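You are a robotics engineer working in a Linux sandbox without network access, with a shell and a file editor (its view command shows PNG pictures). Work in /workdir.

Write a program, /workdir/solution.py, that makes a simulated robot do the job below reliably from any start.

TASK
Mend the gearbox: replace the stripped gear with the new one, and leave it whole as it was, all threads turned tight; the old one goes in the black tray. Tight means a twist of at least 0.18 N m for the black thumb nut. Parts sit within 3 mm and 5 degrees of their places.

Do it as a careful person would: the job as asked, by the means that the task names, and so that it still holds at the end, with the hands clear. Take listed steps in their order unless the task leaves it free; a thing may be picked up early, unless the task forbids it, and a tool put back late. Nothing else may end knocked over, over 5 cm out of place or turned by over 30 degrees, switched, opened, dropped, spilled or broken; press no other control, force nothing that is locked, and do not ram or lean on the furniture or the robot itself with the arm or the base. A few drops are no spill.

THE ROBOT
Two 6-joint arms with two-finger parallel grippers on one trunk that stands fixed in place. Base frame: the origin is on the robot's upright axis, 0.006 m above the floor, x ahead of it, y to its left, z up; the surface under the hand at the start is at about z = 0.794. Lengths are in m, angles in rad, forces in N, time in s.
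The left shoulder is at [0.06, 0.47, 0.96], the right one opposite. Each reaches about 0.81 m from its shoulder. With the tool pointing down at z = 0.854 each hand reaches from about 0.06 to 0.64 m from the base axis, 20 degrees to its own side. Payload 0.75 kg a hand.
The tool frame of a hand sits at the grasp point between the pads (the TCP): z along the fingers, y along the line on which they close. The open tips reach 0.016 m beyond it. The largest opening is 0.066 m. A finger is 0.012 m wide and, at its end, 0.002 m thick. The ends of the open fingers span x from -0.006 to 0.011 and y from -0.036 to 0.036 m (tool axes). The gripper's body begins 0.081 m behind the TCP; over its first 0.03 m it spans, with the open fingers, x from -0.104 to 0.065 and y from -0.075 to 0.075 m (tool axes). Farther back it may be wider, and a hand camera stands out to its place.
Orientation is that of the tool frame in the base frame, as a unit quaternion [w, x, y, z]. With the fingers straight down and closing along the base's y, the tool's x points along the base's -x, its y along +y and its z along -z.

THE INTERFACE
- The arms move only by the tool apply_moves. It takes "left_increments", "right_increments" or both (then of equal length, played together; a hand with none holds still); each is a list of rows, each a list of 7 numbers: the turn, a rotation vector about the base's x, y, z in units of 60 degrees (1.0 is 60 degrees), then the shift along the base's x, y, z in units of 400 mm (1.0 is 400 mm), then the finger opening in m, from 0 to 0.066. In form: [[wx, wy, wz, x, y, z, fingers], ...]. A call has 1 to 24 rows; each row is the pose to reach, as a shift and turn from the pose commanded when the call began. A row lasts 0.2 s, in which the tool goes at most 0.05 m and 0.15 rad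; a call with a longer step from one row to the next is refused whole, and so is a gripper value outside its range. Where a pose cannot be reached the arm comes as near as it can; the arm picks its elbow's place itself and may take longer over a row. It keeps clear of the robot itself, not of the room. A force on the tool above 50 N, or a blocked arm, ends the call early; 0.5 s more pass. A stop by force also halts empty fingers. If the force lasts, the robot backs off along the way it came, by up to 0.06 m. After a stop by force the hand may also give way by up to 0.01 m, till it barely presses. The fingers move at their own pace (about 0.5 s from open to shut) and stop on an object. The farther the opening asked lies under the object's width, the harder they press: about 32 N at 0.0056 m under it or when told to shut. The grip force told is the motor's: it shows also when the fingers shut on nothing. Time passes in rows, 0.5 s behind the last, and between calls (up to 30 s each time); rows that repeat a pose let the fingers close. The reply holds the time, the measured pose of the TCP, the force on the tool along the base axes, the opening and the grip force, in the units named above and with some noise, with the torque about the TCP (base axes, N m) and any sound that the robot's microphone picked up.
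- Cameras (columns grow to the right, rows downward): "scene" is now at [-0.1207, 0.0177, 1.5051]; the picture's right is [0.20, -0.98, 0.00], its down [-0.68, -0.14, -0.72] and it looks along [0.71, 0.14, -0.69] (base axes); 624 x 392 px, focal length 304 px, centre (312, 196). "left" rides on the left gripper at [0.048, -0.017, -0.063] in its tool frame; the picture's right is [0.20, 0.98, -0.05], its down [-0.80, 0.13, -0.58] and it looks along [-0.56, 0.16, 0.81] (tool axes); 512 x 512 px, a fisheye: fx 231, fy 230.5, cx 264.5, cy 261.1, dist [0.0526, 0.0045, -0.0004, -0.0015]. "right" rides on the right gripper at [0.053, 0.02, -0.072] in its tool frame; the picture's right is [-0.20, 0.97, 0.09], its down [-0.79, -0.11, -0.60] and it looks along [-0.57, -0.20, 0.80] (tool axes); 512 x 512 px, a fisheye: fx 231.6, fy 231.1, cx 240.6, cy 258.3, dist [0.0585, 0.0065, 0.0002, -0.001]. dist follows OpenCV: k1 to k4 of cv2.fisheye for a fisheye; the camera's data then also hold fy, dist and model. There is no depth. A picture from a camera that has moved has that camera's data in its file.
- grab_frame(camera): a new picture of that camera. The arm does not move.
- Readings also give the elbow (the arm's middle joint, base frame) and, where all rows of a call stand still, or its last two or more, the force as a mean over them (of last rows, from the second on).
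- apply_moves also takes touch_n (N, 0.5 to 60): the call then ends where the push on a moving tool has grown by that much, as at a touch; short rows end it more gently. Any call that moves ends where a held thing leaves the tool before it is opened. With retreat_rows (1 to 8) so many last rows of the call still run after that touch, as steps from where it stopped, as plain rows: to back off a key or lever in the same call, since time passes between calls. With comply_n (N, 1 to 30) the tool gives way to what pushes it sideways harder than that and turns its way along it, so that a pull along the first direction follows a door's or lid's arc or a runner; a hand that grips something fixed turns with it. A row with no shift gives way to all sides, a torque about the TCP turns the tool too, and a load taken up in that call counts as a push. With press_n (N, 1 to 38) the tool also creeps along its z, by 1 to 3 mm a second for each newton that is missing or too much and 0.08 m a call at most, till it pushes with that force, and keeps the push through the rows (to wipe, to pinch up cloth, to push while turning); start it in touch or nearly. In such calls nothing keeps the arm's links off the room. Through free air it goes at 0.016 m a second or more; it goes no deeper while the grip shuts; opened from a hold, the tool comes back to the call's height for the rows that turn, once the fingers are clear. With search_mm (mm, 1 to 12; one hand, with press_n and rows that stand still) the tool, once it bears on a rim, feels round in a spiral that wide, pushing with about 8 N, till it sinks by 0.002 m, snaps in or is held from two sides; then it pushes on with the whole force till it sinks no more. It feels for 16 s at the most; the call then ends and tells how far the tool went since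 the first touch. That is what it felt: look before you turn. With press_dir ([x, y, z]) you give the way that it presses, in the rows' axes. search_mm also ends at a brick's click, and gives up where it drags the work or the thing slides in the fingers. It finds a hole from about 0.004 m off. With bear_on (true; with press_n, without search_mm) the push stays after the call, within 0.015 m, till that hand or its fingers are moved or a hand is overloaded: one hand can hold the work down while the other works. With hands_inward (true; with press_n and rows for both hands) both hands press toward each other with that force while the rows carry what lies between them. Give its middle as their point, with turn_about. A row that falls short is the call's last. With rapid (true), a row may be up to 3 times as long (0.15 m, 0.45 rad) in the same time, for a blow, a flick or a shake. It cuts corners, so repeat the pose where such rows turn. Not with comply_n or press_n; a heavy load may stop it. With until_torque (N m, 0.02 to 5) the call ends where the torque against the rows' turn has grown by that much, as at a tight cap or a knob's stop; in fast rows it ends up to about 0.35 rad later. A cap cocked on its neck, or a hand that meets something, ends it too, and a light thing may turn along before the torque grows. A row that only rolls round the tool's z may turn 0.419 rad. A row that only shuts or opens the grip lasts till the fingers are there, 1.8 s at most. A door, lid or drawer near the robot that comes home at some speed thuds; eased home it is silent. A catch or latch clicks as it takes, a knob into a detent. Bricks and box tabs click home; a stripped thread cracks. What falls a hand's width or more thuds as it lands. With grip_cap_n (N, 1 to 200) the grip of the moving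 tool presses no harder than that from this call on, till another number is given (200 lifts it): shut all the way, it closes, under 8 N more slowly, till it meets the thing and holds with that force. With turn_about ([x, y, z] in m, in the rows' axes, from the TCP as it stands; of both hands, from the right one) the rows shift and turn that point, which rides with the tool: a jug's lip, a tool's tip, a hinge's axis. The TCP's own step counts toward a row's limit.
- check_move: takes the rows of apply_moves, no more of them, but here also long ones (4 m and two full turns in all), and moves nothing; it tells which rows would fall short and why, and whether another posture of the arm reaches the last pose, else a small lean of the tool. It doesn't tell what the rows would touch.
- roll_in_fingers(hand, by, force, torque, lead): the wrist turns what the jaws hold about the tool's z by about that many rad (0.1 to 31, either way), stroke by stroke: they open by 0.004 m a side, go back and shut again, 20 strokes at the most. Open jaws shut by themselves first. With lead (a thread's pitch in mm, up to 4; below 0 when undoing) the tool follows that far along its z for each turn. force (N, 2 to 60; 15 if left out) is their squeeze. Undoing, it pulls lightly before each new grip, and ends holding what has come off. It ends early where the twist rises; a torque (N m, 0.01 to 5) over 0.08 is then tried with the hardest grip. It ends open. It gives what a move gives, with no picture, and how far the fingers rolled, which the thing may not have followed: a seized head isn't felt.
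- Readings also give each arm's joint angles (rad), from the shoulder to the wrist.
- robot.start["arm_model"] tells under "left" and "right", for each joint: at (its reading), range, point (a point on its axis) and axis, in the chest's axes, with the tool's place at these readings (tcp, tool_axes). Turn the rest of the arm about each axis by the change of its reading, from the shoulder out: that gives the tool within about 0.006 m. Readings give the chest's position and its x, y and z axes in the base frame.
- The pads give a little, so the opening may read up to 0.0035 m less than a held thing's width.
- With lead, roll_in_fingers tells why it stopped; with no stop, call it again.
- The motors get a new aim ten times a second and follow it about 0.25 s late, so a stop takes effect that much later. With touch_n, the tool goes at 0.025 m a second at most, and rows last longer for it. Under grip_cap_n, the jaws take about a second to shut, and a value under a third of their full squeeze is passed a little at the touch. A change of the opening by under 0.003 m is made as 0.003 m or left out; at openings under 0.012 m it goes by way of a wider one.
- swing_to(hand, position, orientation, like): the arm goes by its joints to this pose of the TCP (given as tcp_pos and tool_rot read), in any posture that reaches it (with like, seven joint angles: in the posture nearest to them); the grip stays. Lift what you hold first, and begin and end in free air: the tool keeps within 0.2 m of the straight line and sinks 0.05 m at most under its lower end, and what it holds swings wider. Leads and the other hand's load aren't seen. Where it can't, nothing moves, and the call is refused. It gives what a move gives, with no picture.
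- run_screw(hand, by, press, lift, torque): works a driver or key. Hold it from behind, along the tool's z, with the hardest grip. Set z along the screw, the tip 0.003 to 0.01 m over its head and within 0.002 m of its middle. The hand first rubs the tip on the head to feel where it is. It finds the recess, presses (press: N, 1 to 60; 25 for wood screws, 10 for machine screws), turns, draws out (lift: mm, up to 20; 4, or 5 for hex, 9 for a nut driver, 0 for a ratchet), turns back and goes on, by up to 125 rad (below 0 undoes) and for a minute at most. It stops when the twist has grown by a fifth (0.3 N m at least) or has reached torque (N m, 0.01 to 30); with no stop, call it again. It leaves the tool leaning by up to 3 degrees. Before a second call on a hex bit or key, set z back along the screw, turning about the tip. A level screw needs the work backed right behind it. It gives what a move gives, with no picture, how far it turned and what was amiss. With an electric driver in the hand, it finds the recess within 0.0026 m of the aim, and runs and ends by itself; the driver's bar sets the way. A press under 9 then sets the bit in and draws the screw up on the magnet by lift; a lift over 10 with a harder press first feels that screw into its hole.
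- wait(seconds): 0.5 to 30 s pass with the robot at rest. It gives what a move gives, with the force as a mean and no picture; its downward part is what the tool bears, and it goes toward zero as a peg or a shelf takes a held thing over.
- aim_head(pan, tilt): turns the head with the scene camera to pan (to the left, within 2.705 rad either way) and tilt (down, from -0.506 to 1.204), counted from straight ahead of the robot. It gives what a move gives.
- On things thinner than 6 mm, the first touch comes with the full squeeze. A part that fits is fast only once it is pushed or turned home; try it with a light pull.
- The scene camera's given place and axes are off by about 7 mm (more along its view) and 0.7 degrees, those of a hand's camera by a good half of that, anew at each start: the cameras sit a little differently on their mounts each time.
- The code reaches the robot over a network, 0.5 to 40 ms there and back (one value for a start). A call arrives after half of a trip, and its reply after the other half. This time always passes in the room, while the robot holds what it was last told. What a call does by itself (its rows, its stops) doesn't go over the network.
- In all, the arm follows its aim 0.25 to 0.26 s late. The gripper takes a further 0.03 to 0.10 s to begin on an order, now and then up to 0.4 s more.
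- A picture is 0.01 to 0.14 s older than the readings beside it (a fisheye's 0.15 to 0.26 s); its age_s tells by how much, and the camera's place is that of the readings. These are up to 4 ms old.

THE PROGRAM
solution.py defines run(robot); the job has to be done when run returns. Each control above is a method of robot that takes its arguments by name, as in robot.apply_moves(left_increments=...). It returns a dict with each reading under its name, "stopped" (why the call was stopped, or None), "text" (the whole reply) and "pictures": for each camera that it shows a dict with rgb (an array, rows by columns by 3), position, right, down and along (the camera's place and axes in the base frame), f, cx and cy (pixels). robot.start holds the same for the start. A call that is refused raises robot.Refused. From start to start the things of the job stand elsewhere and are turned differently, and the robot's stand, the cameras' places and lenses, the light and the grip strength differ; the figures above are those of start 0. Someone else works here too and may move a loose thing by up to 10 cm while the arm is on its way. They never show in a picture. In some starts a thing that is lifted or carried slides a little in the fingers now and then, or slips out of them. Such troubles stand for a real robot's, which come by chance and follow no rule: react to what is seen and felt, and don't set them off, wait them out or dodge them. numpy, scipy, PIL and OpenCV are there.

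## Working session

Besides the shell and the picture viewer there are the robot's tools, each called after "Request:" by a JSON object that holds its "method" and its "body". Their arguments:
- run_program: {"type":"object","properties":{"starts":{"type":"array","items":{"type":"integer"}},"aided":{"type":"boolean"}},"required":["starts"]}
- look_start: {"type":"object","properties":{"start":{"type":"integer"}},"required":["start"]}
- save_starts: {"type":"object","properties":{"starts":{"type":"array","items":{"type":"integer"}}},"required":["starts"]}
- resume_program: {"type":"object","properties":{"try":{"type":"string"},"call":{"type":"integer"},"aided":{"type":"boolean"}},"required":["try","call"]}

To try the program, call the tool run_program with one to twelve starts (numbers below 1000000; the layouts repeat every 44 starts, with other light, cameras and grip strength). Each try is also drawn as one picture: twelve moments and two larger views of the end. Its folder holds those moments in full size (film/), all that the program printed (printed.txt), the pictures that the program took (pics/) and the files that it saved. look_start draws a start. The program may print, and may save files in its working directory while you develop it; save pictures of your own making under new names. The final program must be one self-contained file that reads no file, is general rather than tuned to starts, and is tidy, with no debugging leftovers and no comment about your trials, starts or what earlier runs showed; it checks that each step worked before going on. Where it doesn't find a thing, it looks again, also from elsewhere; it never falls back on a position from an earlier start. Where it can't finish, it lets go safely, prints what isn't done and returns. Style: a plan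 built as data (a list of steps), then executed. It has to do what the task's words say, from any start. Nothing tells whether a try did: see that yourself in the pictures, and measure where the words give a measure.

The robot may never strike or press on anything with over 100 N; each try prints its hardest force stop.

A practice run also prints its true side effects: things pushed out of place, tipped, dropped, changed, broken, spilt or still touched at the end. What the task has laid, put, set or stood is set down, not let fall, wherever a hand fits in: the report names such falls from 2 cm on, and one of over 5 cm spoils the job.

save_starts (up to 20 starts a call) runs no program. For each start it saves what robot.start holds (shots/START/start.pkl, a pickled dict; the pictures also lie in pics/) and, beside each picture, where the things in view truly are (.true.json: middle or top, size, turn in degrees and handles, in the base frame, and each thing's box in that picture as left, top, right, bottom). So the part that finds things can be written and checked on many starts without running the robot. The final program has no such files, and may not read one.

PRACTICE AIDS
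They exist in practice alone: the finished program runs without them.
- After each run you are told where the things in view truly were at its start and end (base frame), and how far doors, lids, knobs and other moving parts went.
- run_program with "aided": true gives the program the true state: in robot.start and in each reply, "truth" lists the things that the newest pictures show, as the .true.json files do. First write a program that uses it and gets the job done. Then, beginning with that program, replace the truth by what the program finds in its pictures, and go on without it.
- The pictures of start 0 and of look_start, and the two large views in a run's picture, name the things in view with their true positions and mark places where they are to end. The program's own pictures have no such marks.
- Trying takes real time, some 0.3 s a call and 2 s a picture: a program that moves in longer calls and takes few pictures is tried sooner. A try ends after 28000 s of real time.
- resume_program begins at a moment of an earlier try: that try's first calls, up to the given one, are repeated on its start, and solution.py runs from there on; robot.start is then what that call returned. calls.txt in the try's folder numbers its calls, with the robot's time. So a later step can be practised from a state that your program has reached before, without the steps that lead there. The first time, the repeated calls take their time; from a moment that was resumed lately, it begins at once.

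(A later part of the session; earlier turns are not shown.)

```bash
cd /workdir && cat src/h_plan.py src/i_job.py
```

```text
# ---------------------------------------------------------------- choosing grips and places

TIP = 16 * MM  # from the TCP to the fingertips
AJAR = 14 * MM  # how much wider than a part the jaws open
AWKWARD = 10.0  # the cost of a pose at one of its limits
REACH = (0.54, 0.595)  # from shoulder to wrist: with ease, and at most
LEANS = (0, -0.1, 0.1, -0.2, 0.2, -0.3, 0.3, -0.4, 0.4, -0.5, 0.5)
STOOPS = (0, -0.2, 0.2, -0.5, 0.5, -0.7, 0.7)  # leans for a toppled part
ALL_ROUND = np.arange(24) * np.pi / 12
LENGTHWISE = np.add.outer([0, np.pi], [0, -0.25, 0.25, -0.5, 0.5]).ravel()

# Poses that a part might take, what it may touch there, and whether it lies among the gearbox's pieces.
Stands = namedtuple("Stands", "poses costs ignore cramped", defaults=[False])
Choice = namedtuple("Choice", "cost arm grip source target")


def ramp(value, easy, limit):
    """A cost that grows from nothing at easy to AWKWARD at limit."""
    return AWKWARD * np.maximum((value - easy) / (limit - easy), 0) ** 3


def turned(pose, yaws):
    return np.array([pose @ level((0, 0, 0), yaw) for yaw in yaws])


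def spread_out(poses, points):
    """The points in each of the poses."""
    return points @ poses[:, :3, :3].transpose(0, 2, 1) + poses[:, None, :3, 3]


def way_up(tool):
    """The steepest way up that runs along the pads."""
    return unit(UP - tool[:3, 1] * tool[2, 1])


def hand_points(arm, opening):
    """Points that bound the hand, in tool axes: fingers, body and camera."""
    sections = [(-4, 11, 2, 16), (-10, 15, 12, -7), (-17, 21, 22, -29), (-30, 40, 26, -50)]
    points = [(x, side * (opening / MM / 2 + y), z) for *xs, y, z in sections for x in xs for side in (1, -1)]
    points += [(x, y, -81) for x in (-104, -20, 65) for y in np.linspace(-75, 75, 5)]
    points += [arm.mount[:3, 3] / MM + (x, y, 8) for x in (-15, 20) for y in (-20, 20)]
    return np.array(points) * MM


def elbow_places(arm, wrists):
    """Places of the elbow for places of the wrist, both counted from the shoulder."""
    rise = unit(UP - unit(wrists) * unit(wrists)[:, 2:])
    return wrists / 2 + rise * np.sqrt(np.maximum(arm.link_length ** 2 - norm(wrists / 2) ** 2, 0))[:, None]


class Planner:
    """Chooses the arm, the grip and the place for a part."""

    def __init__(self, world, bench):
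        self.world, self.bench = world, bench

    def best(self, arm, stands, grip=np.eye(4), opening=WIDE):
        """The cost and pose of the stand that the arm serves best with this grip."""
        tools = stands.poses @ grip
        wrists = tools[:, :3, 3] - arm.hand_length * tools[:, :3, 2] - arm.shoulder
        elbows = elbow_places(arm, wrists)
        hinges = np.cross(unit(wrists - elbows), tools[:, :3, 2])
        rolls = np.arccos((unit(hinges) * tools[:, :3, 1]).sum(1).clip(-1, 1))
        costs = stands.costs + ramp(norm(wrists + 0.02 * UP), *REACH) + ramp(rolls, 2.3, 2.85) + 0.05 * rolls
        costs += ramp((hinges * unit(np.cross(UP, wrists))).sum(1), 0.4, 0.1)  # a straight wrist would flip
        few = np.argsort(costs)[:300]
        points = spread_out(tools[few], hand_points(arm, opening))
        forearms = arm.shoulder + np.linspace(elbows[few], wrists[few], 6, axis=1)[:, 1:]
        costs = costs[few] + ramp(self.world.room(points, stands.ignore).min(1), 0.025, 0.002)
        costs += ramp(points[:, 16:, 2].min(1) - self.world.table, 0.02, 0.004)
        costs += ramp(self.bench.room(points).min(1), 0.04, -0.004)
        costs += ramp(self.bench.room(forearms, high=True).min(1).clip(0.038), 0.08, 0.03)
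        if stands.cramped:
            costs += ramp(self.world.nooks(points).min(1), 0.012, -0.002)
        return costs.min(), stands.poses[few[costs.argmin()]]

    def opening(self, part):
        return min(part.width * self.world.size + AJAR, WIDE)

    def grip(self, part, turn=0.0, lean=0.0):
        """The tool's pose in a part's axes. A nut lies on the wrist's axis, the rest in the middle of the pads."""
        pad = np.array([0 if part in self.world.nuts else 2.5 * MM, 0, TIP])
        size, leaning = self.world.size, frame(rot((0, lean, 0)))
        if part.upset and part.round:
            height = apply(part.local, part.waist * size)[2] - part.lowest(part.local, size)
            above = pointing_down(UP * max(9 * MM - height, 0), turn) @ leaning @ frame(None, UP * 5 * MM - pad)
            return frame(rot((0, -part.upset, 0)), part.waist * size) @ above
        return pointing_down(part.grip * size + UP * abs(lean) * 4 * MM, turn) @ leaning @ frame(None, -pad)

    def choose(self, part, targets):
        """The best way to take a part from where it is to one of the targets."""
        sources, best, toppled = self.present(part), None, part.upset and part.round
        steepest = 2 if toppled else 0.42 if self.world in (*sources.ignore, *targets.ignore) else 0.7
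        for lean in STOOPS if toppled else LEANS[:1] if part in self.world.nuts else LEANS:
            for arm in self.world.arms:
                for turn in (0,) if part.round and not toppled else (0, np.pi):
                    grip = self.grip(part, turn, lean)
                    cost, source = self.best(arm, sources, grip, self.opening(part))
                    cost += ramp(abs(lean), -0.2, steepest)
                    cost += 0.5 * turn * (part is self.world.rod)  # the fingers would hide its long end
                    if best is None or cost < best.cost:
                        more, target = self.best(arm, targets, grip, self.opening(part))
                        if best is None or cost + more < best.cost:
                            best = Choice(cost + more, arm, grip, source, target)
        return best

    def righting(self, part):
        """The best way to take up a toppled part and to let go of it nearer upright."""
        stands, ways = self.aside(part), []
        outward = stands.poses[:, :3, 3] - self.world.nearest(part.local[:3, 3]).shoulder
        costs = stands.costs + 3 * np.cos(bearing(outward) - bearing(stands.poses[:, :3, 0])) ** 2 * part.round
        for by in (1.4, 1.2, 0.9, 0.5) if part.round else (0.9,):
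            tilt = max(part.upset - by, 0) * part.round
            tipped = frame(rot((0, tilt, 0) if part.round else (-np.sign(part.upset) * by, 0, 0)))
            tipped[2, 3] = -part.lowest(tipped, self.world.size)
            choice = self.choose(part, Stands(stands.poses @ tipped, costs, stands.ignore))
            ways.append((choice.cost + 30 * max(tilt, 0.3), choice))
        return min(ways, key=lambda way: way[0])[1]

    def present(self, part):
        """A part where it is."""
        world, pose = self.world, self.world.pose(part)
        if part.holder is world:
            return self.seat(part, frame(world.box[:3, :3], pose[:3, 3]) if part.round else pose)
        around = [tray for tray in world.trays if outside(apply(inv(tray.local), pose[:3, 3]), tray.half) < 0]
        cramped = bool(world.over_box(apply(pose, rim(part.half))))
        poses = turned(pose, ALL_ROUND if part.round and tilt_of(pose) < 0.31 else [0])
        return Stands(poses, 0.0, (part, *around, *[world] * cramped), cramped)

    def seat(self, part, pose=None):
        """A part in the gearbox. The jaws close across it, clear of the other shafts."""
        yaws = ALL_ROUND if part in self.world.nuts else LENGTHWISE if part.round else np.zeros(1)
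        costs = 0.0 if part in self.world.nuts else 4 * np.sin(yaws) ** 2
        return Stands(turned(self.world.seat(part) if pose is None else pose, yaws), costs, (part, self.world))

    def tray(self, part):
        """A part on the floor of the black tray."""
        places = np.array([(x, y, 4) for x in (-10, 0, 10) for y in (-10, 0, 10)]) * MM
        poses = np.concatenate([turned(self.world.bin.local @ level(place), ALL_ROUND) for place in places])
        return Stands(poses, np.repeat(100 * norm(places[:, :2]), len(ALL_ROUND)), (part, self.world.bin))

    def aside(self, part, taker=None):
        """A part on the bare table near the gearbox, if need be where another arm can take it."""
        world, steps = self.world, np.arange(-0.32, 0.33, 0.0125)
        places = world.box[:3, 3] + [(x, y, 0) for x in steps for y in steps]
        places = places[np.minimum(self.bench.inside(places), world.room(places, (part,))) > part.half.min()]
        if not len(places):
            raise Failure(f"there is no room on the table for the {part.name}")
        poses = np.tile(turned(np.eye(4), ALL_ROUND), (len(places), 1, 1))
        poses[:, :3, 3] = places = np.repeat(places, len(ALL_ROUND), 0)
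        points = spread_out(poses, rim(part.half * world.size))
        costs = ramp(self.bench.inside(points).min(1), 0.035, -0.004) + 8 * norm(places - world.box[:3, 3])
        costs += ramp(world.room(points, (part,)).min(1), 0.045, 0.008)
        if taker:
            costs += 60 * np.maximum(norm((places - taker.shoulder)[:, :2]) - 0.52, 0)
        return Stands(poses, costs - costs.min(), (part,))

    def stretch(self, poses):
        """The cost of reaching both nuts, with the gearbox in each of these poses."""
        world = self.world
        nuts = spread_out(poses, np.array([nut.seat[:3, 3] for nut in world.nuts]) * world.size)
        spans = [norm(nuts + UP * (0.04 + arm.hand_length) - arm.shoulder) for arm in world.arms]
        return ramp(np.min(spans, 0), *REACH).sum(1)

    def slid(self, home, working):
        """The gearbox slid back home or, while working, to a place near it where the arms reach its nuts."""
        world, steps = self.world, np.arange(-10, 11) * 0.01
        origin = level((*home[:2, 3], world.table), yaw_of(home))
        moves = np.array([(x, y, 0, 0, 0, yaw) for x in steps for y in steps for yaw in np.linspace(-0.3, 0.3, 5)])
        poses = np.array([moved(origin, move) for move in moves])
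        points = spread_out(poses, rim(np.array([0.096, 0.042]) * world.size) + [0.006, 0, 0])
        costs = 40 * norm((poses - world.box)[:, :2, 3]) + 4 * abs(moves[:, 5])
        costs += ramp(world.room(points, (world,)).min(1), 0.02, 0)
        if working:
            costs += self.stretch(poses) + ramp(self.bench.inside(points).min(1), 0.02, -0.015)
        else:
            costs += ramp(norm(moves[:, :2]), 0.012, 0.03) + ramp(abs(moves[:, 5]), 0, 0.3)
        return Stands(poses, costs - costs.min(), (world,))

    def book(self):
        """Keeps a place on the table for each part that is laid aside, the most demanding first."""
        world = self.world
        for part in (world.cover, *world.nuts, world.rod, world.green):
            if part.holder is not world:
                continue
            choice = self.choose(part, self.aside(part))
            part.booked = choice.target
            note("booked", part.name, choice.arm.side, round(choice.cost, 1), choice.target[:3, 3] * 1000)

    def viewpoint(self, arm, target, distance, turn=0.0, lean=0.0):
        """The cost and tool pose of a view of target from above, with the wrist near this turn and lean."""
        eye, out = arm.mount[:3, 3], unit((target - arm.shoulder) * [1, 1, 0])
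        aside = np.cross(out, UP)
        options = [(far, twist, tip) for far in (0, 0.03, 0.06) for twist in wrap(ALL_ROUND)
                   for tip in np.arange(-0.4, 0.8, 0.1)]
        tools = []
        for far, twist, tip in options:
            tool = frame(rot(aside * tip) @ rot(UP * (bearing(out) + twist)) @ DOWN)
            tools.append(shifted(tool, target - apply(tool, eye + (distance + far) * unit([0.025, 0, TIP] - eye))))
        tools, (far, twist, tip) = np.array(tools), np.transpose(options)
        costs = 20 * far + (twist - turn) ** 2 + 15 * (tip - lean) ** 2
        costs += ramp(tools[:, 2, 3] - min(self.world.table + 0.11, target[2] + distance - 0.08), 0.015, 0)
        return self.best(arm, Stands(tools, costs, ()))


# ---------------------------------------------------------------- getting about and looking

CROSSING = 0.115  # the TCP's height over the table at which hand and load clear the gearbox
LYING = np.array([5 * MM, 5 * MM, 1.5 * MM, 0.005, 0.005, 0.08])  # how far a part may be off: on the table,
HELD = np.array([2 * MM, 0.3 * MM, 2 * MM, 0.012, 0.04, 0.012])  # in the fingers,
PIVOTING = HELD * [0.3, 1, 0.2, 1, 1, 1]  # in the fingers if it is long and held by one end,
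THREADED = np.array([0.4 * MM, 0.4 * MM, 3 * MM, 0.01, 0.01, 1e-4])  # and on a stud or shaft
TOOTHED = 0.01  # the least ripple that teeth make in a picture
WIDER = (16, 10, 6, 3, 2)  # pixels within which the edges of a part that has shifted are sought


class Scout:
    """Moves the hands about and finds things with the cameras."""

    def __init__(self, robot):
        self.robot, self.world = robot, World(robot)
        self.planner = self.home = None
        self.tracked = False  # whether the last picture showed the gearbox where it should be

    def raised(self, pose):
        return shifted(pose, UP * max(self.world.table + CROSSING - pose[2, 3], 0))

    def rise(self, arm):
        if arm.pose[2, 3] < self.world.table + CROSSING - 5 * MM:
            arm.go(self.raised(arm.pose), pace=0.02)

    def withdraw(self, busy=None):
        """Brings the arms to rest, save a busy one."""
        for arm in self.world.arms:
            if arm is not busy:
                self.rise(arm)
                arm.rest()

    def travel(self, arm, goal):
        """Goes up, across and down to goal, with the other arm at rest; the hand turns where it has room."""
        self.withdraw(arm)
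        middle = arm.shoulder + 0.85 * (self.world.box[:3, 3] - arm.shoulder)

        def carried(pose, place):
            turn = bearing(place - arm.shoulder) - bearing(pose[:3, 3] - arm.shoulder)
            return frame(rot(UP * turn) @ pose[:3, :3], (*place[:2], pose[2, 3]))

        end = self.raised(goal)
        arm.unfold(shifted(carried(end, middle), 0.04 * UP))
        self.rise(arm)
        arm.play[:] = 0
        start = arm.pose
        places = np.array([(start[:3, 3] + end[:3, 3]) / 2, start[:3, 3], end[:3, 3], (*middle[:2], end[2, 3])])
        sweep = 0.13 * np.column_stack([np.cos(ALL_ROUND), np.sin(ALL_ROUND), 0 * ALL_ROUND]) + 0.08 * UP
        place = places[np.minimum(self.planner.bench.room(places[:, None] + sweep).min(1), 0.02).argmax()]
        arm.go(carried(start, place), carried(end, place), end)
        if end[2, 3] > goal[2, 3] + MM:
            arm.go(goal, pace=0.02)

    def overview(self, pan):
        self.withdraw()
        self.robot.aim_head(pan=pan, tilt=0.95)
        return View(self.robot.grab_frame(camera="scene")["pictures"]["scene"])

    def view(self, target, distance, turn=0.0, lean=0.0, arm=None):
        """A hand picture of target, by default from the arm that gets there best; and that arm."""
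        arms = [arm] if arm else self.world.arms
        views = {arm: self.planner.viewpoint(arm, target, distance, turn, lean) for arm in arms}
        arm = min(views, key=lambda arm: views[arm][0] + 2 * arm.resting)
        self.travel(arm, views[arm][1])
        return arm, arm.snap()

    def look(self, arm):
        shot = arm.snap()
        self.tracked = self.world.track(arm, shot)
        note("look", self.tracked, truth=self.world)
        return shot

    def refine(self, arm, shot, part, spread):
        """Takes a part's pose from a picture that shows it about where it is expected; gives how well it does."""
        world, spread = self.world, np.r_[spread[:5], 1e-4 if part.round else spread[5]]
        share, pose = 0.0, None
        for wider, reaches, doubt, gain in ((spread, CLOSE, 1, 0), (spread, NEAR, 0.95, 0.04), (spread, WIDER, 0.97, 0.03),
                                            (3 * spread + np.repeat([MM, 0], 3), WIDER, 0.75, 0.12)):
            if share < doubt:
                other = world.locate(arm, [shot], part, [world.pose(part)], wider, reaches)
                if other[0] > share + gain:
                    share, pose = other
        if share > GOOD:
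            world.assign(part, part.holder, pose)
        return share

    def on_seat(self, arm, shot, part):
        """How well a picture shows a part anywhere along its shaft, stud or guide, and its pose there."""
        guesses = [shifted(self.world.seat(part), UP * height) for height in np.arange(0, part.free + MM, 3.5 * MM)]
        return self.world.locate(arm, [shot], part, guesses, np.maximum(part.slack or 0, THREADED), enough=1.1)

    def spot(self, arm, shot, part):
        """Seeks a lying part in a picture, round where it is thought to be; False if it is not there."""
        world = self.world
        guesses = world.guesses(arm, shot, part, np.r_[part.local[:2, 3], world.table + 2 * MM])
        if part in (world.cover, world.rod):
            guesses = [pose for guess in guesses for pose in turned(guess, (0, np.pi))]
        share, pose = world.locate(arm, [shot], part, guesses, LYING * [1, 1, 3, 1, 1, 1],
                                   WIDER if part in world.trays else (8, 5, 3, 2))
        found = share > SURE and abs(pose[2, 3] - world.table) < 0.015
        if found:
            world.assign(part, None, shifted(pose, UP * (world.table - pose[2, 3]) * (part in world.trays)))
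        return found

    def glimpse(self, arm, shot, part):
        """Finds a lying part in a picture, where it is expected or else nearby; False if it is not there."""
        last = part.local
        share = self.refine(arm, shot, part, LYING)
        flat = last[2, 2] > 0.99 and last[2, 3] < self.world.table + 0.01
        seen = share > 0.85 or flat and self.spot(arm, shot, part) or share > GOOD
        if part.round:
            part.local = frame(last[:3, :3], part.local[:3, 3])
        elif part in self.world.trays:
            part.local = level((*part.local[:2, 3], self.world.table), yaw_of(part.local))
        return seen

    def haunts(self, part, arm=None):
        """Where to look for a part, and from which side: where it was, where overviews suggest, then all over."""
        world, last = self.world, self.world.pose(part)

        def within_reach(poses):
            return (pose for pose in poses if any(self.planner.viewpoint(one, pose[:3, 3], 0.19)[0] < AWKWARD
                                                  for one in ([arm] if arm else world.arms)))

        for turn in (0, 2.1, -2.1):
            yield last, turn
        for pan in (0, -0.5, 0.5):
            for guess in within_reach(world.suggest(self.overview(pan), part)[:3]):
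                yield guess, 4 * pan
        places = [level((x, y, world.table)) for x in (0.33, 0.52) for y in np.linspace(-0.6, 0.6, 7)]
        for place in within_reach(sorted([world.box, *places], key=lambda pose: norm((pose - last)[:2, 3]))):
            yield place, 0

    def seek_box(self, arm=None):
        """Finds the gearbox; gives the arm and the picture that showed it."""
        world = self.world
        for pose, turn in self.haunts(world.case, arm):
            world.state[[0, 1, 3]] = *pose[:2, 3], yaw_of(pose)
            seeker, shot = self.view(pose[:3, 3] + 0.04 * UP, 0.21, turn, 0.15, arm)
            if seeker.bracket is seeker.told:
                seeker.calibrate([seeker.first, shot])
            if world.track(seeker, shot, search=True):
                return seeker, shot
        raise Failure("the gearbox is nowhere to be seen")

    def seek_tray(self, tray, arm=None):
        """Finds a tray; gives the arm and the picture that showed it. Given an arm, it keeps to that one."""
        for pose, turn in self.haunts(tray, arm):
            tray.local = level((*pose[:2, 3], self.world.table), yaw_of(pose))
            seeker, shot = self.view(tray.local[:3, 3], 0.19, turn, arm=arm)
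            if self.spot(seeker, shot, tray):
                note("found", tray.name, tray.local[:3, 3] * 1000)
                return seeker, shot
            if arm and turn < 0:
                raise Mishap(f"the {tray.name} is not where it was")
        raise Failure(f"the {tray.name} is nowhere to be seen")

    def inspect(self, part, pose):
        """Looks from three sides at what seems to be a part; gives its pose, or None if it is something else."""
        arm, shots = None, []
        for turn, lean in ((-1.6, 0), (0, 0.5), (1.6, 0)):
            arm, shot = self.view(apply(pose, part.waist), 0.15, turn, lean, arm)
            shots.append(shot)
        share, pose = self.world.locate(arm, shots, part, [pose, *part.attitudes(pose)], TUMBLED, (12, 8, 5, 3, 2), 1.1)
        note("inspect", part.name, share, pose[:3, 3] * 1000, np.degrees(np.arccos(pose[2, 2])))
        return pose if share > SURE and self.world.vacant(part, pose) else None

    def seek(self, part):
        """Finds a loose part, however it lies."""
        world, refuted = self.world, []
        for place, turn in self.haunts(part):
            part.lay(level((*place[:2, 3], world.table)))
            arm, shot = self.view(part.local[:3, 3], 0.19, turn)
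            for guess in world.rummage(arm, shot, part, place[:3, 3])[:2]:
                if all(norm((guess - other)[:3, 3]) > 0.01 for other in refuted[-3:]):
                    pose = self.inspect(part, guess)
                    if pose is not None:
                        return part.lay(pose)
                    refuted.append(guess)
        raise Failure(f"the {part.name} is nowhere to be seen")

    def rolled(self, rod):
        """How far the lying rod has rolled, told by the side on which its teeth are."""
        world, sides, top = self.world, [], []
        target = apply(rod.local, (-0.028, 0, 0.005))
        arm = world.nearest(target)
        for side in (1, -1):
            turn = wrap(yaw_of(rod.local) - side * np.pi / 2 - bearing(target - arm.shoulder))
            shot = self.view(target, 0.115, turn, arm=arm)[1]
            self.refine(arm, shot, rod, LYING)
            sides.append(max(world.ripple(arm, shot, side * y, z) for y in (5, 6) for z in (3, 6, 9)))
            top.append(min(world.ripple(arm, shot, y, 11) for y in (-1, 1)))
        note("ripple", *sides, *top)
        if max(top) > TOOTHED:
            return np.pi / 2
        return -np.pi / 2 if max(sides) < TOOTHED else np.pi * np.argmax(sides)

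    def calibrate(self, arm):
        """Learns an arm's errors from pictures of the gearbox from several sides."""
        world, shots = self.world, [arm.first, self.seek_box(arm)[1]]
        for distance, turn, lean in ((0.17, -1.7, 0.1), (0.17, 1.7, 0.1), (0.16, 0, 0.5), (0.14, 0, 0)):
            shots.append(self.view(world.box[:3, 3] + 0.04 * UP, distance, turn, lean, arm)[1])
            if len(shots) < 5:
                arm.calibrate(shots)
            self.tracked = world.track(arm, shots[-1])
            note("track", self.tracked, truth=world)
        note("offsets", arm.offset * 1000, arm.bend * 1000)

    def survey(self):
        """Maps the bench, calibrates both arms and finds the gearbox, the trays and the new gear."""
        world = self.world
        for pan in (0, -0.4, 0.4):
            view = self.overview(pan)
            for part in (world.case, *world.trays):
                guesses = world.suggest(view, part)
                if not guesses:
                    break
                if part is world.case:
                    world.state[[0, 1, 3]] = *guesses[0][:2, 3], yaw_of(guesses[0])
                else:
                    part.local = guesses[0]
            else:
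                break
        else:
            raise Failure(f"the {part.name} is nowhere to be seen")
        self.planner, rough = Planner(world, Bench(view, world)), world.box[:3, 3]
        for arm in sorted(world.arms, key=lambda arm: norm(arm.shoulder - rough)):
            self.calibrate(arm)
        if norm(world.box[:3, 3] - rough) < 0.05:
            self.planner.bench.shift(world.box[:3, 3] - rough)
        self.home = world.box
        for tray in sorted(world.trays, key=lambda tray: norm(tray.local[:3, 3] - arm.shoulder)):
            sight = self.seek_tray(tray)
            if tray is world.spares:
                world.new.local = shifted(tray.local, 4 * MM * UP)
                if not self.spot(*sight, world.new):
                    self.seek(world.new)
```

```bash
cd /workdir && sed -n 1,300p src/j_skills.py
```

```text
# ---------------------------------------------------------------- the work

STROKE = 2.9  # the wrist rolls this far to either side
TIGHT = 0.18  # N m
FRICTION, LOOSE, FIRM = 0.03, 0.125, 0.36  # twists as read: of the wrist alone, at most of a loose nut, and ample
SEATED = 1.8 * MM  # how far above its seat a held part may seem to be


class Job(Scout):
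    """The skills that the plan's steps use."""

    weight = 4.0  # the push on a nut that keeps the gearbox from turning along; it grows if need be

    def raised_by(self, part):
        """How far a part is above its seat."""
        return (self.world.pose(part) - self.world.seat(part))[2, 3]

    def check_grip(self, arm, part):
        if abs(arm.opening + 1.2 * MM - part.width * self.world.size) > 3 * MM:
            raise Mishap(f"the fingers do not hold the {part.name}")

    def check_hold(self, arm, part, play=PLAY):
        """Sees how a part sits in the fingers."""
        self.check_grip(arm, part)
        local = part.local
        side = np.sign(local[1, 1])
        part.local = frame(rot(np.cross(local[:3, 1], (0, side, 0))) @ local[:3, :3], local[:3, 3] * [1, 0, 1])
        shot = arm.snap()
        if self.refine(arm, shot, part, PIVOTING if part is self.world.rod else HELD) < FAIR:
            raise Mishap(f"the {part.name} has shifted in the fingers")
        self.tracked = self.world.track(arm, shot, play)
        note("hold", arm.opening, part.local[:3, 3] * 1000, rotvec(DOWN @ part.local[:3, :3]) * 1000, self.tracked, truth=self.world)

    # ------------------------------------------------------------ taking and putting

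    def sight(self, arm, part):
        """Sees just where a part lies or sits."""
        shot, last = self.look(arm), part.local
        if part.holder is self.world:
            seen = self.tracked and self.refine(arm, shot, part, part.slack or THREADED) > FAIR
        else:
            seen = self.glimpse(arm, shot, part)
        if not seen or norm((part.local - last)[:3, 3]) > 0.02:
            raise Mishap(f"the {part.name} is not where it was")

    def grasp(self, part, choice):
        """Brings the fingers down round a part, looking as they go, and shuts them."""
        world, arm = self.world, choice.arm
        world.assign(part, part.holder, choice.source)
        top = (part.half[1] + 5 * MM if part.upset else part.height - part.grip[2]) * world.size
        length = 0 if part.round else 0.03

        def goal(height):
            tool = world.pose(part) @ choice.grip
            return shifted(tool, way_up(tool) * height)

        arm.jaws = self.planner.opening(part)
        self.travel(arm, goal(top + 0.03))
        self.sight(arm, part)
        for _ in range(3):
            arm.reach(goal(top + 5 * MM), 1.5 * MM, 3 * MM, length=length)
            self.sight(arm, part)
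            if norm(gap(goal(0), arm.pose)[:2]) < 4 * MM:
                break
        thin = part.holder is None and apply(part.local, part.grip)[2] < world.table + 3 * MM and part is world.cover
        if thin:
            arm.trim(goal(top), 0.7 * MM, length=length)
            arm.land(goal(-4 * MM)[2, 3])
        else:
            arm.reach(goal(0), MM, length=length)
        arm.grip(0, pressing=thin)

    def pick(self, part, choice):
        """Grips a part and lifts it clear."""
        world, arm = self.world, choice.arm
        seated = part.holder is world
        self.grasp(part, choice)
        world.assign(part, arm)
        world.loosen(SLIDE * seated)
        self.check_hold(arm, part, STRAIN)
        tips = [[(x, side * arm.opening / 2, TIP) for x in (-MM, 8.7 * MM)] for side in (1, -1)]
        bite = part.height * world.size - apply(inv(part.local), tips)[..., 2].min(1).max()
        note("bite", part.name, bite * 1000)
        if bite < 1.5 * MM and not part.upset:
            raise Mishap(f"the fingers have too little of the {part.name}")
        low = arm.pose
        arm.go(shifted(low, UP * (part.free * world.size * seated + 8 * MM)), pace=0.004)
        world.loosen(SLIDE * seated)
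        self.check_hold(arm, part)
        if seated and not self.tracked:
            arm.go(low, pace=0.004)
            raise Mishap(f"the gearbox moved with the {part.name}")

    def release(self, arm, part, holder):
        """Lets go of a part that has landed and draws the hand up."""
        self.world.assign(part, holder)
        arm.grip(self.planner.opening(part))
        arm.go(shifted(arm.pose, way_up(arm.pose) * (part.height - part.grip[2] + 12 * MM)), pace=0.008)

    def lower(self, arm, part, target, clearance=2 * MM):
        """Lowers a held part to the table at target and lets go of it there."""
        goal = target @ inv(part.local)
        self.travel(arm, shifted(goal, 0.03 * UP))
        arm.go(shifted(goal, clearance * UP), pace=0.008)
        if not arm.land(goal[2, 3] - 0.015):
            raise Mishap(f"nothing bears the {part.name}")
        note("landed", gap(goal, arm.pose) * 1000)
        self.release(arm, part, None)
        part.local, part.booked = level(part.local[:3, 3], yaw_of(part.local)), None

    def stand(self, arm, part, stands):
        """The best of the stands for a part as the arm holds it."""
        return self.planner.best(arm, stands, inv(part.local), self.planner.opening(part))[1]

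    def set_down(self, arm, part, stands):
        """Puts a held part down on one of the stands."""
        self.lower(arm, part, self.stand(arm, part, stands), 4 * MM)
        self.sight(arm, part)

    def insert(self, arm, part, target, depth):
        """Lowers a held part onto its shaft, studs or guide, till it is at most depth above target."""
        world = self.world
        target = inv(world.box) @ target
        mouth, length = part.free * world.size, 0 if part.round else 0.7 * part.half[0]
        firmness = 1.0 if part in (world.rod, *world.nuts) else 1.5

        def goal(height):
            return shifted(world.box @ target, UP * height) @ inv(part.local)

        def see(play):
            self.check_hold(arm, part, play)
            if not self.tracked:
                raise Mishap("the gearbox is not where it was")

        see(PLAY)
        for _ in range(3):
            arm.reach(goal(mouth + 5 * MM), 1.5 * MM, 2.5 * MM, point=part.local[:3, 3], length=length)
            see(PLAY)
            arm.trim(goal(0.55 * mouth if part is world.rod else mouth), 0.6 * MM, part.local[:3, 3], length)
            for width in (0, 0.014, 0.02, 0.026):
                if width:
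                    arm.wiggle(width, 1.5 * width * (not part.round))
                if not arm.land(goal(min(mouth, self.raised_by(part)) - 3 * MM)[2, 3], firmness):
                    if self.raised_by(part) > 8 * MM:
                        arm.go(goal(4 * MM), pace=0.004)
                    arm.land(goal(-4 * MM)[2, 3], firmness)
                note("down", width, self.raised_by(part) * 1000, gap(goal(0), arm.pose) * 1000)
                if self.raised_by(part) < depth:
                    break
            world.loosen()
            see(STRAIN)
            note("seen", self.raised_by(part) * 1000, gap(goal(0), arm.pose) * 1000)
            if self.raised_by(part) < depth and norm(gap(goal(0), arm.pose)[:2]) < 2.5 * MM:
                return
            arm.go(shifted(arm.pose, UP * (mouth + 5 * MM - self.raised_by(part))), pace=0.004)
        raise Mishap(f"the {part.name} does not go into its seat")

    def fetch(self, part, place):
        """Takes up a part with an arm that reaches its place; by way of the table if none reaches both."""
        planner = self.planner
        for _ in range(4):
            stands = place(part)
            choice = planner.choose(part, stands)
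            note("choice", part.name, choice.arm.side, choice.cost, rotvec(choice.grip[:3, :3] @ DOWN), choice.target[:3, 3] * 1000)
            relay = None
            if choice.cost > AWKWARD:
                stands = planner.aside(part, self.world.nearest(stands.poses[0, :3, 3]))
                relay = planner.choose(part, stands)
                note("relay", part.name, relay.arm.side, relay.cost, rotvec(relay.grip[:3, :3] @ DOWN), relay.target[:3, 3] * 1000)
            if relay is None or relay.cost > choice.cost - 4 or norm((relay.target - relay.source)[:3, 3]) < 0.03:
                self.pick(part, choice)
                return choice.arm
            self.pick(part, relay)
            self.set_down(relay.arm, part, stands)
        raise Failure(f"no arm can take the {part.name} to its place")

    def take_out(self, part):
        """Lifts a part out of the gearbox and lays it aside."""
        if part.holder is self.world:
            stands = self.planner.aside(part)
            choice = self.planner.choose(part, stands)
            note("choice", part.name, choice.arm.side, choice.cost, rotvec(choice.grip[:3, :3] @ DOWN), choice.target[:3, 3] * 1000)
            self.pick(part, choice)
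            self.set_down(choice.arm, part, stands)

    def discard(self, part):
        """Sets a part down in the black tray."""
        tray = self.world.bin
        arm = self.fetch(part, self.planner.tray)
        self.travel(arm, self.raised(self.stand(arm, part, self.planner.tray(part)) @ inv(part.local)))
        if not self.glimpse(arm, arm.snap(), tray):
            self.seek_tray(tray, arm)
        self.set_down(arm, part, self.planner.tray(part))
        if outside(apply(inv(tray.local), part.local[:3, 3]), tray.half) > -0.018:
            raise Mishap(f"the {part.name} is not in the {tray.name}")

    def check_seat(self, arm, part, height=2 * MM):
        """Sees that a part that was let go of sits in its seat, at most this far above it."""
        world, part.local = self.world, part.seat.copy()
        world.loosen()
        if self.refine(arm, self.look(arm), part, np.maximum(part.slack or 0, THREADED)) < GOOD:
            raise Mishap(f"the {part.name} is not to be seen in its seat")
        miss = gap(part.local, part.seat)
        note("seated", part.name, miss * 1000)
        miss[0] *= 0.25 if part is world.rod else 1  # it can still be slid along
        if not self.tracked or norm(miss[:3]) > 2.5 * MM or miss[2] > height or norm(miss[3:]) > 0.07:
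            raise Mishap(f"the {part.name} does not sit well")

    def put_in(self, part):
        """Puts a part into its seat in the gearbox."""
        if part is self.world.cover and self.world.rod.holder is not self.world:
            self.align(self.world.rod)
        arm = self.fetch(part, self.planner.seat)
        target = self.stand(arm, part, self.planner.seat(part))
        self.travel(arm, shifted(target, UP * (part.free + 0.025)) @ inv(part.local))
        self.insert(arm, part, target, SEATED)
        self.release(arm, part, self.world)
        self.check_seat(arm, part)

    def align(self, rod):
        """Slides the rod along its guide, by its outer end, till it is in its place."""
        world = self.world
        if rod.holder is not world:
            if world.cover.holder is world:
                raise Mishap(f"the {rod.name} is not in its guide")
            self.put_in(rod)
        arm = self.view(apply(world.seat(rod), (0.02, 0, 0)), 0.13)[0]

        def short():
            return world.box[:3, 0] * (rod.seat - rod.local)[0, 3] * world.size

        for _ in range(5):
            self.sight(arm, rod)
            note("align", rod.local[:3, 3] * 1000)
            if norm(short()) < 1.6 * MM:
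                return
            choice = self.planner.choose(rod, self.planner.present(rod))
            arm = choice.arm
            self.grasp(rod, choice._replace(grip=shifted(choice.grip, (0.012, 0, 0))))
            self.check_grip(arm, rod)
            goal = shifted(arm.pose, short())
            world.assign(rod, arm)
            arm.reach(goal, 0.8 * MM, 3 * MM)
            self.release(arm, rod, world)
            self.check_seat(arm, rod)
        raise Mishap(f"the {rod.name} does not slide to its place")

    # ------------------------------------------------------------ the gearbox as a whole

    def drag(self, stands):
        """Grips the gearbox by its cover and slides it over the table to one of the stands."""
        world, case = self.world, self.world.case
        _, arm, grip, _, target = choice = self.planner.choose(case, stands)
        note("drag", arm.side, choice.cost, rotvec(grip[:3, :3] @ DOWN), gap(target, world.box) * 1000)
        arm.jaws = WIDE
        self.travel(arm, shifted(world.box @ grip, 0.04 * UP))
        for height in (0.014, 0):
            self.look(arm)
            if not self.tracked:
                raise Mishap("the gearbox is not where it was")
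            arm.reach(shifted(world.box @ grip, height * UP), 1.2 * MM, 2 * MM, length=0.03)
        arm.grip(0)
        self.check_grip(arm, case)
        grip, sag = inv(world.box) @ arm.pose, arm.sag
        for _ in range(30):
            miss = gap(target @ grip, arm.pose)
            left = max(norm(miss[:2]) / 0.009, abs(miss[5]) / 0.06)
            note("dragging", miss * 1000, (arm.sag - sag) * 1000)
            if left < 0.5 or abs(arm.sag - sag).max() > 0.3:
                break
            miss[[0, 1, 5]] /= max(left, 1)
            arm.go(moved(arm.pose, miss), pace=0.004)
            arm.relax()
        arm.ease(sag)
        arm.grip(WIDE)
        pose = arm.pose @ inv(grip)
        world.state[[0, 1, 3]] = *pose[:2, 3], yaw_of(pose)
        self.seek_box(arm)
        note("dragged", gap(target, world.box) * 1000, truth=world)

    def draw_near(self):
        """Slides the gearbox if the arms would be at full stretch over its nuts, or if it has turned far."""
        planner = self.planner
        for _ in range(2):
            stands, now = planner.slid(self.home, True), planner.stretch(self.world.box[None])[0]
            askew = abs(gap(self.home, self.world.box)[5]) > 0.42
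            if not askew and now < 4 + planner.stretch(stands.poses[[stands.costs.argmin()]])[0]:
                break
            self.drag(stands)

    def slide_home(self):
        """Slides the gearbox back to where it stood."""
        for _ in range(3):
            miss = gap(self.home, self.world.box)
            if norm(miss[:2]) < 0.03 and abs(miss[5]) < 0.3:
                return
            self.drag(self.planner.slid(self.home, False))
        raise Failure("the gearbox does not slide back")

    # ------------------------------------------------------------ nuts
```

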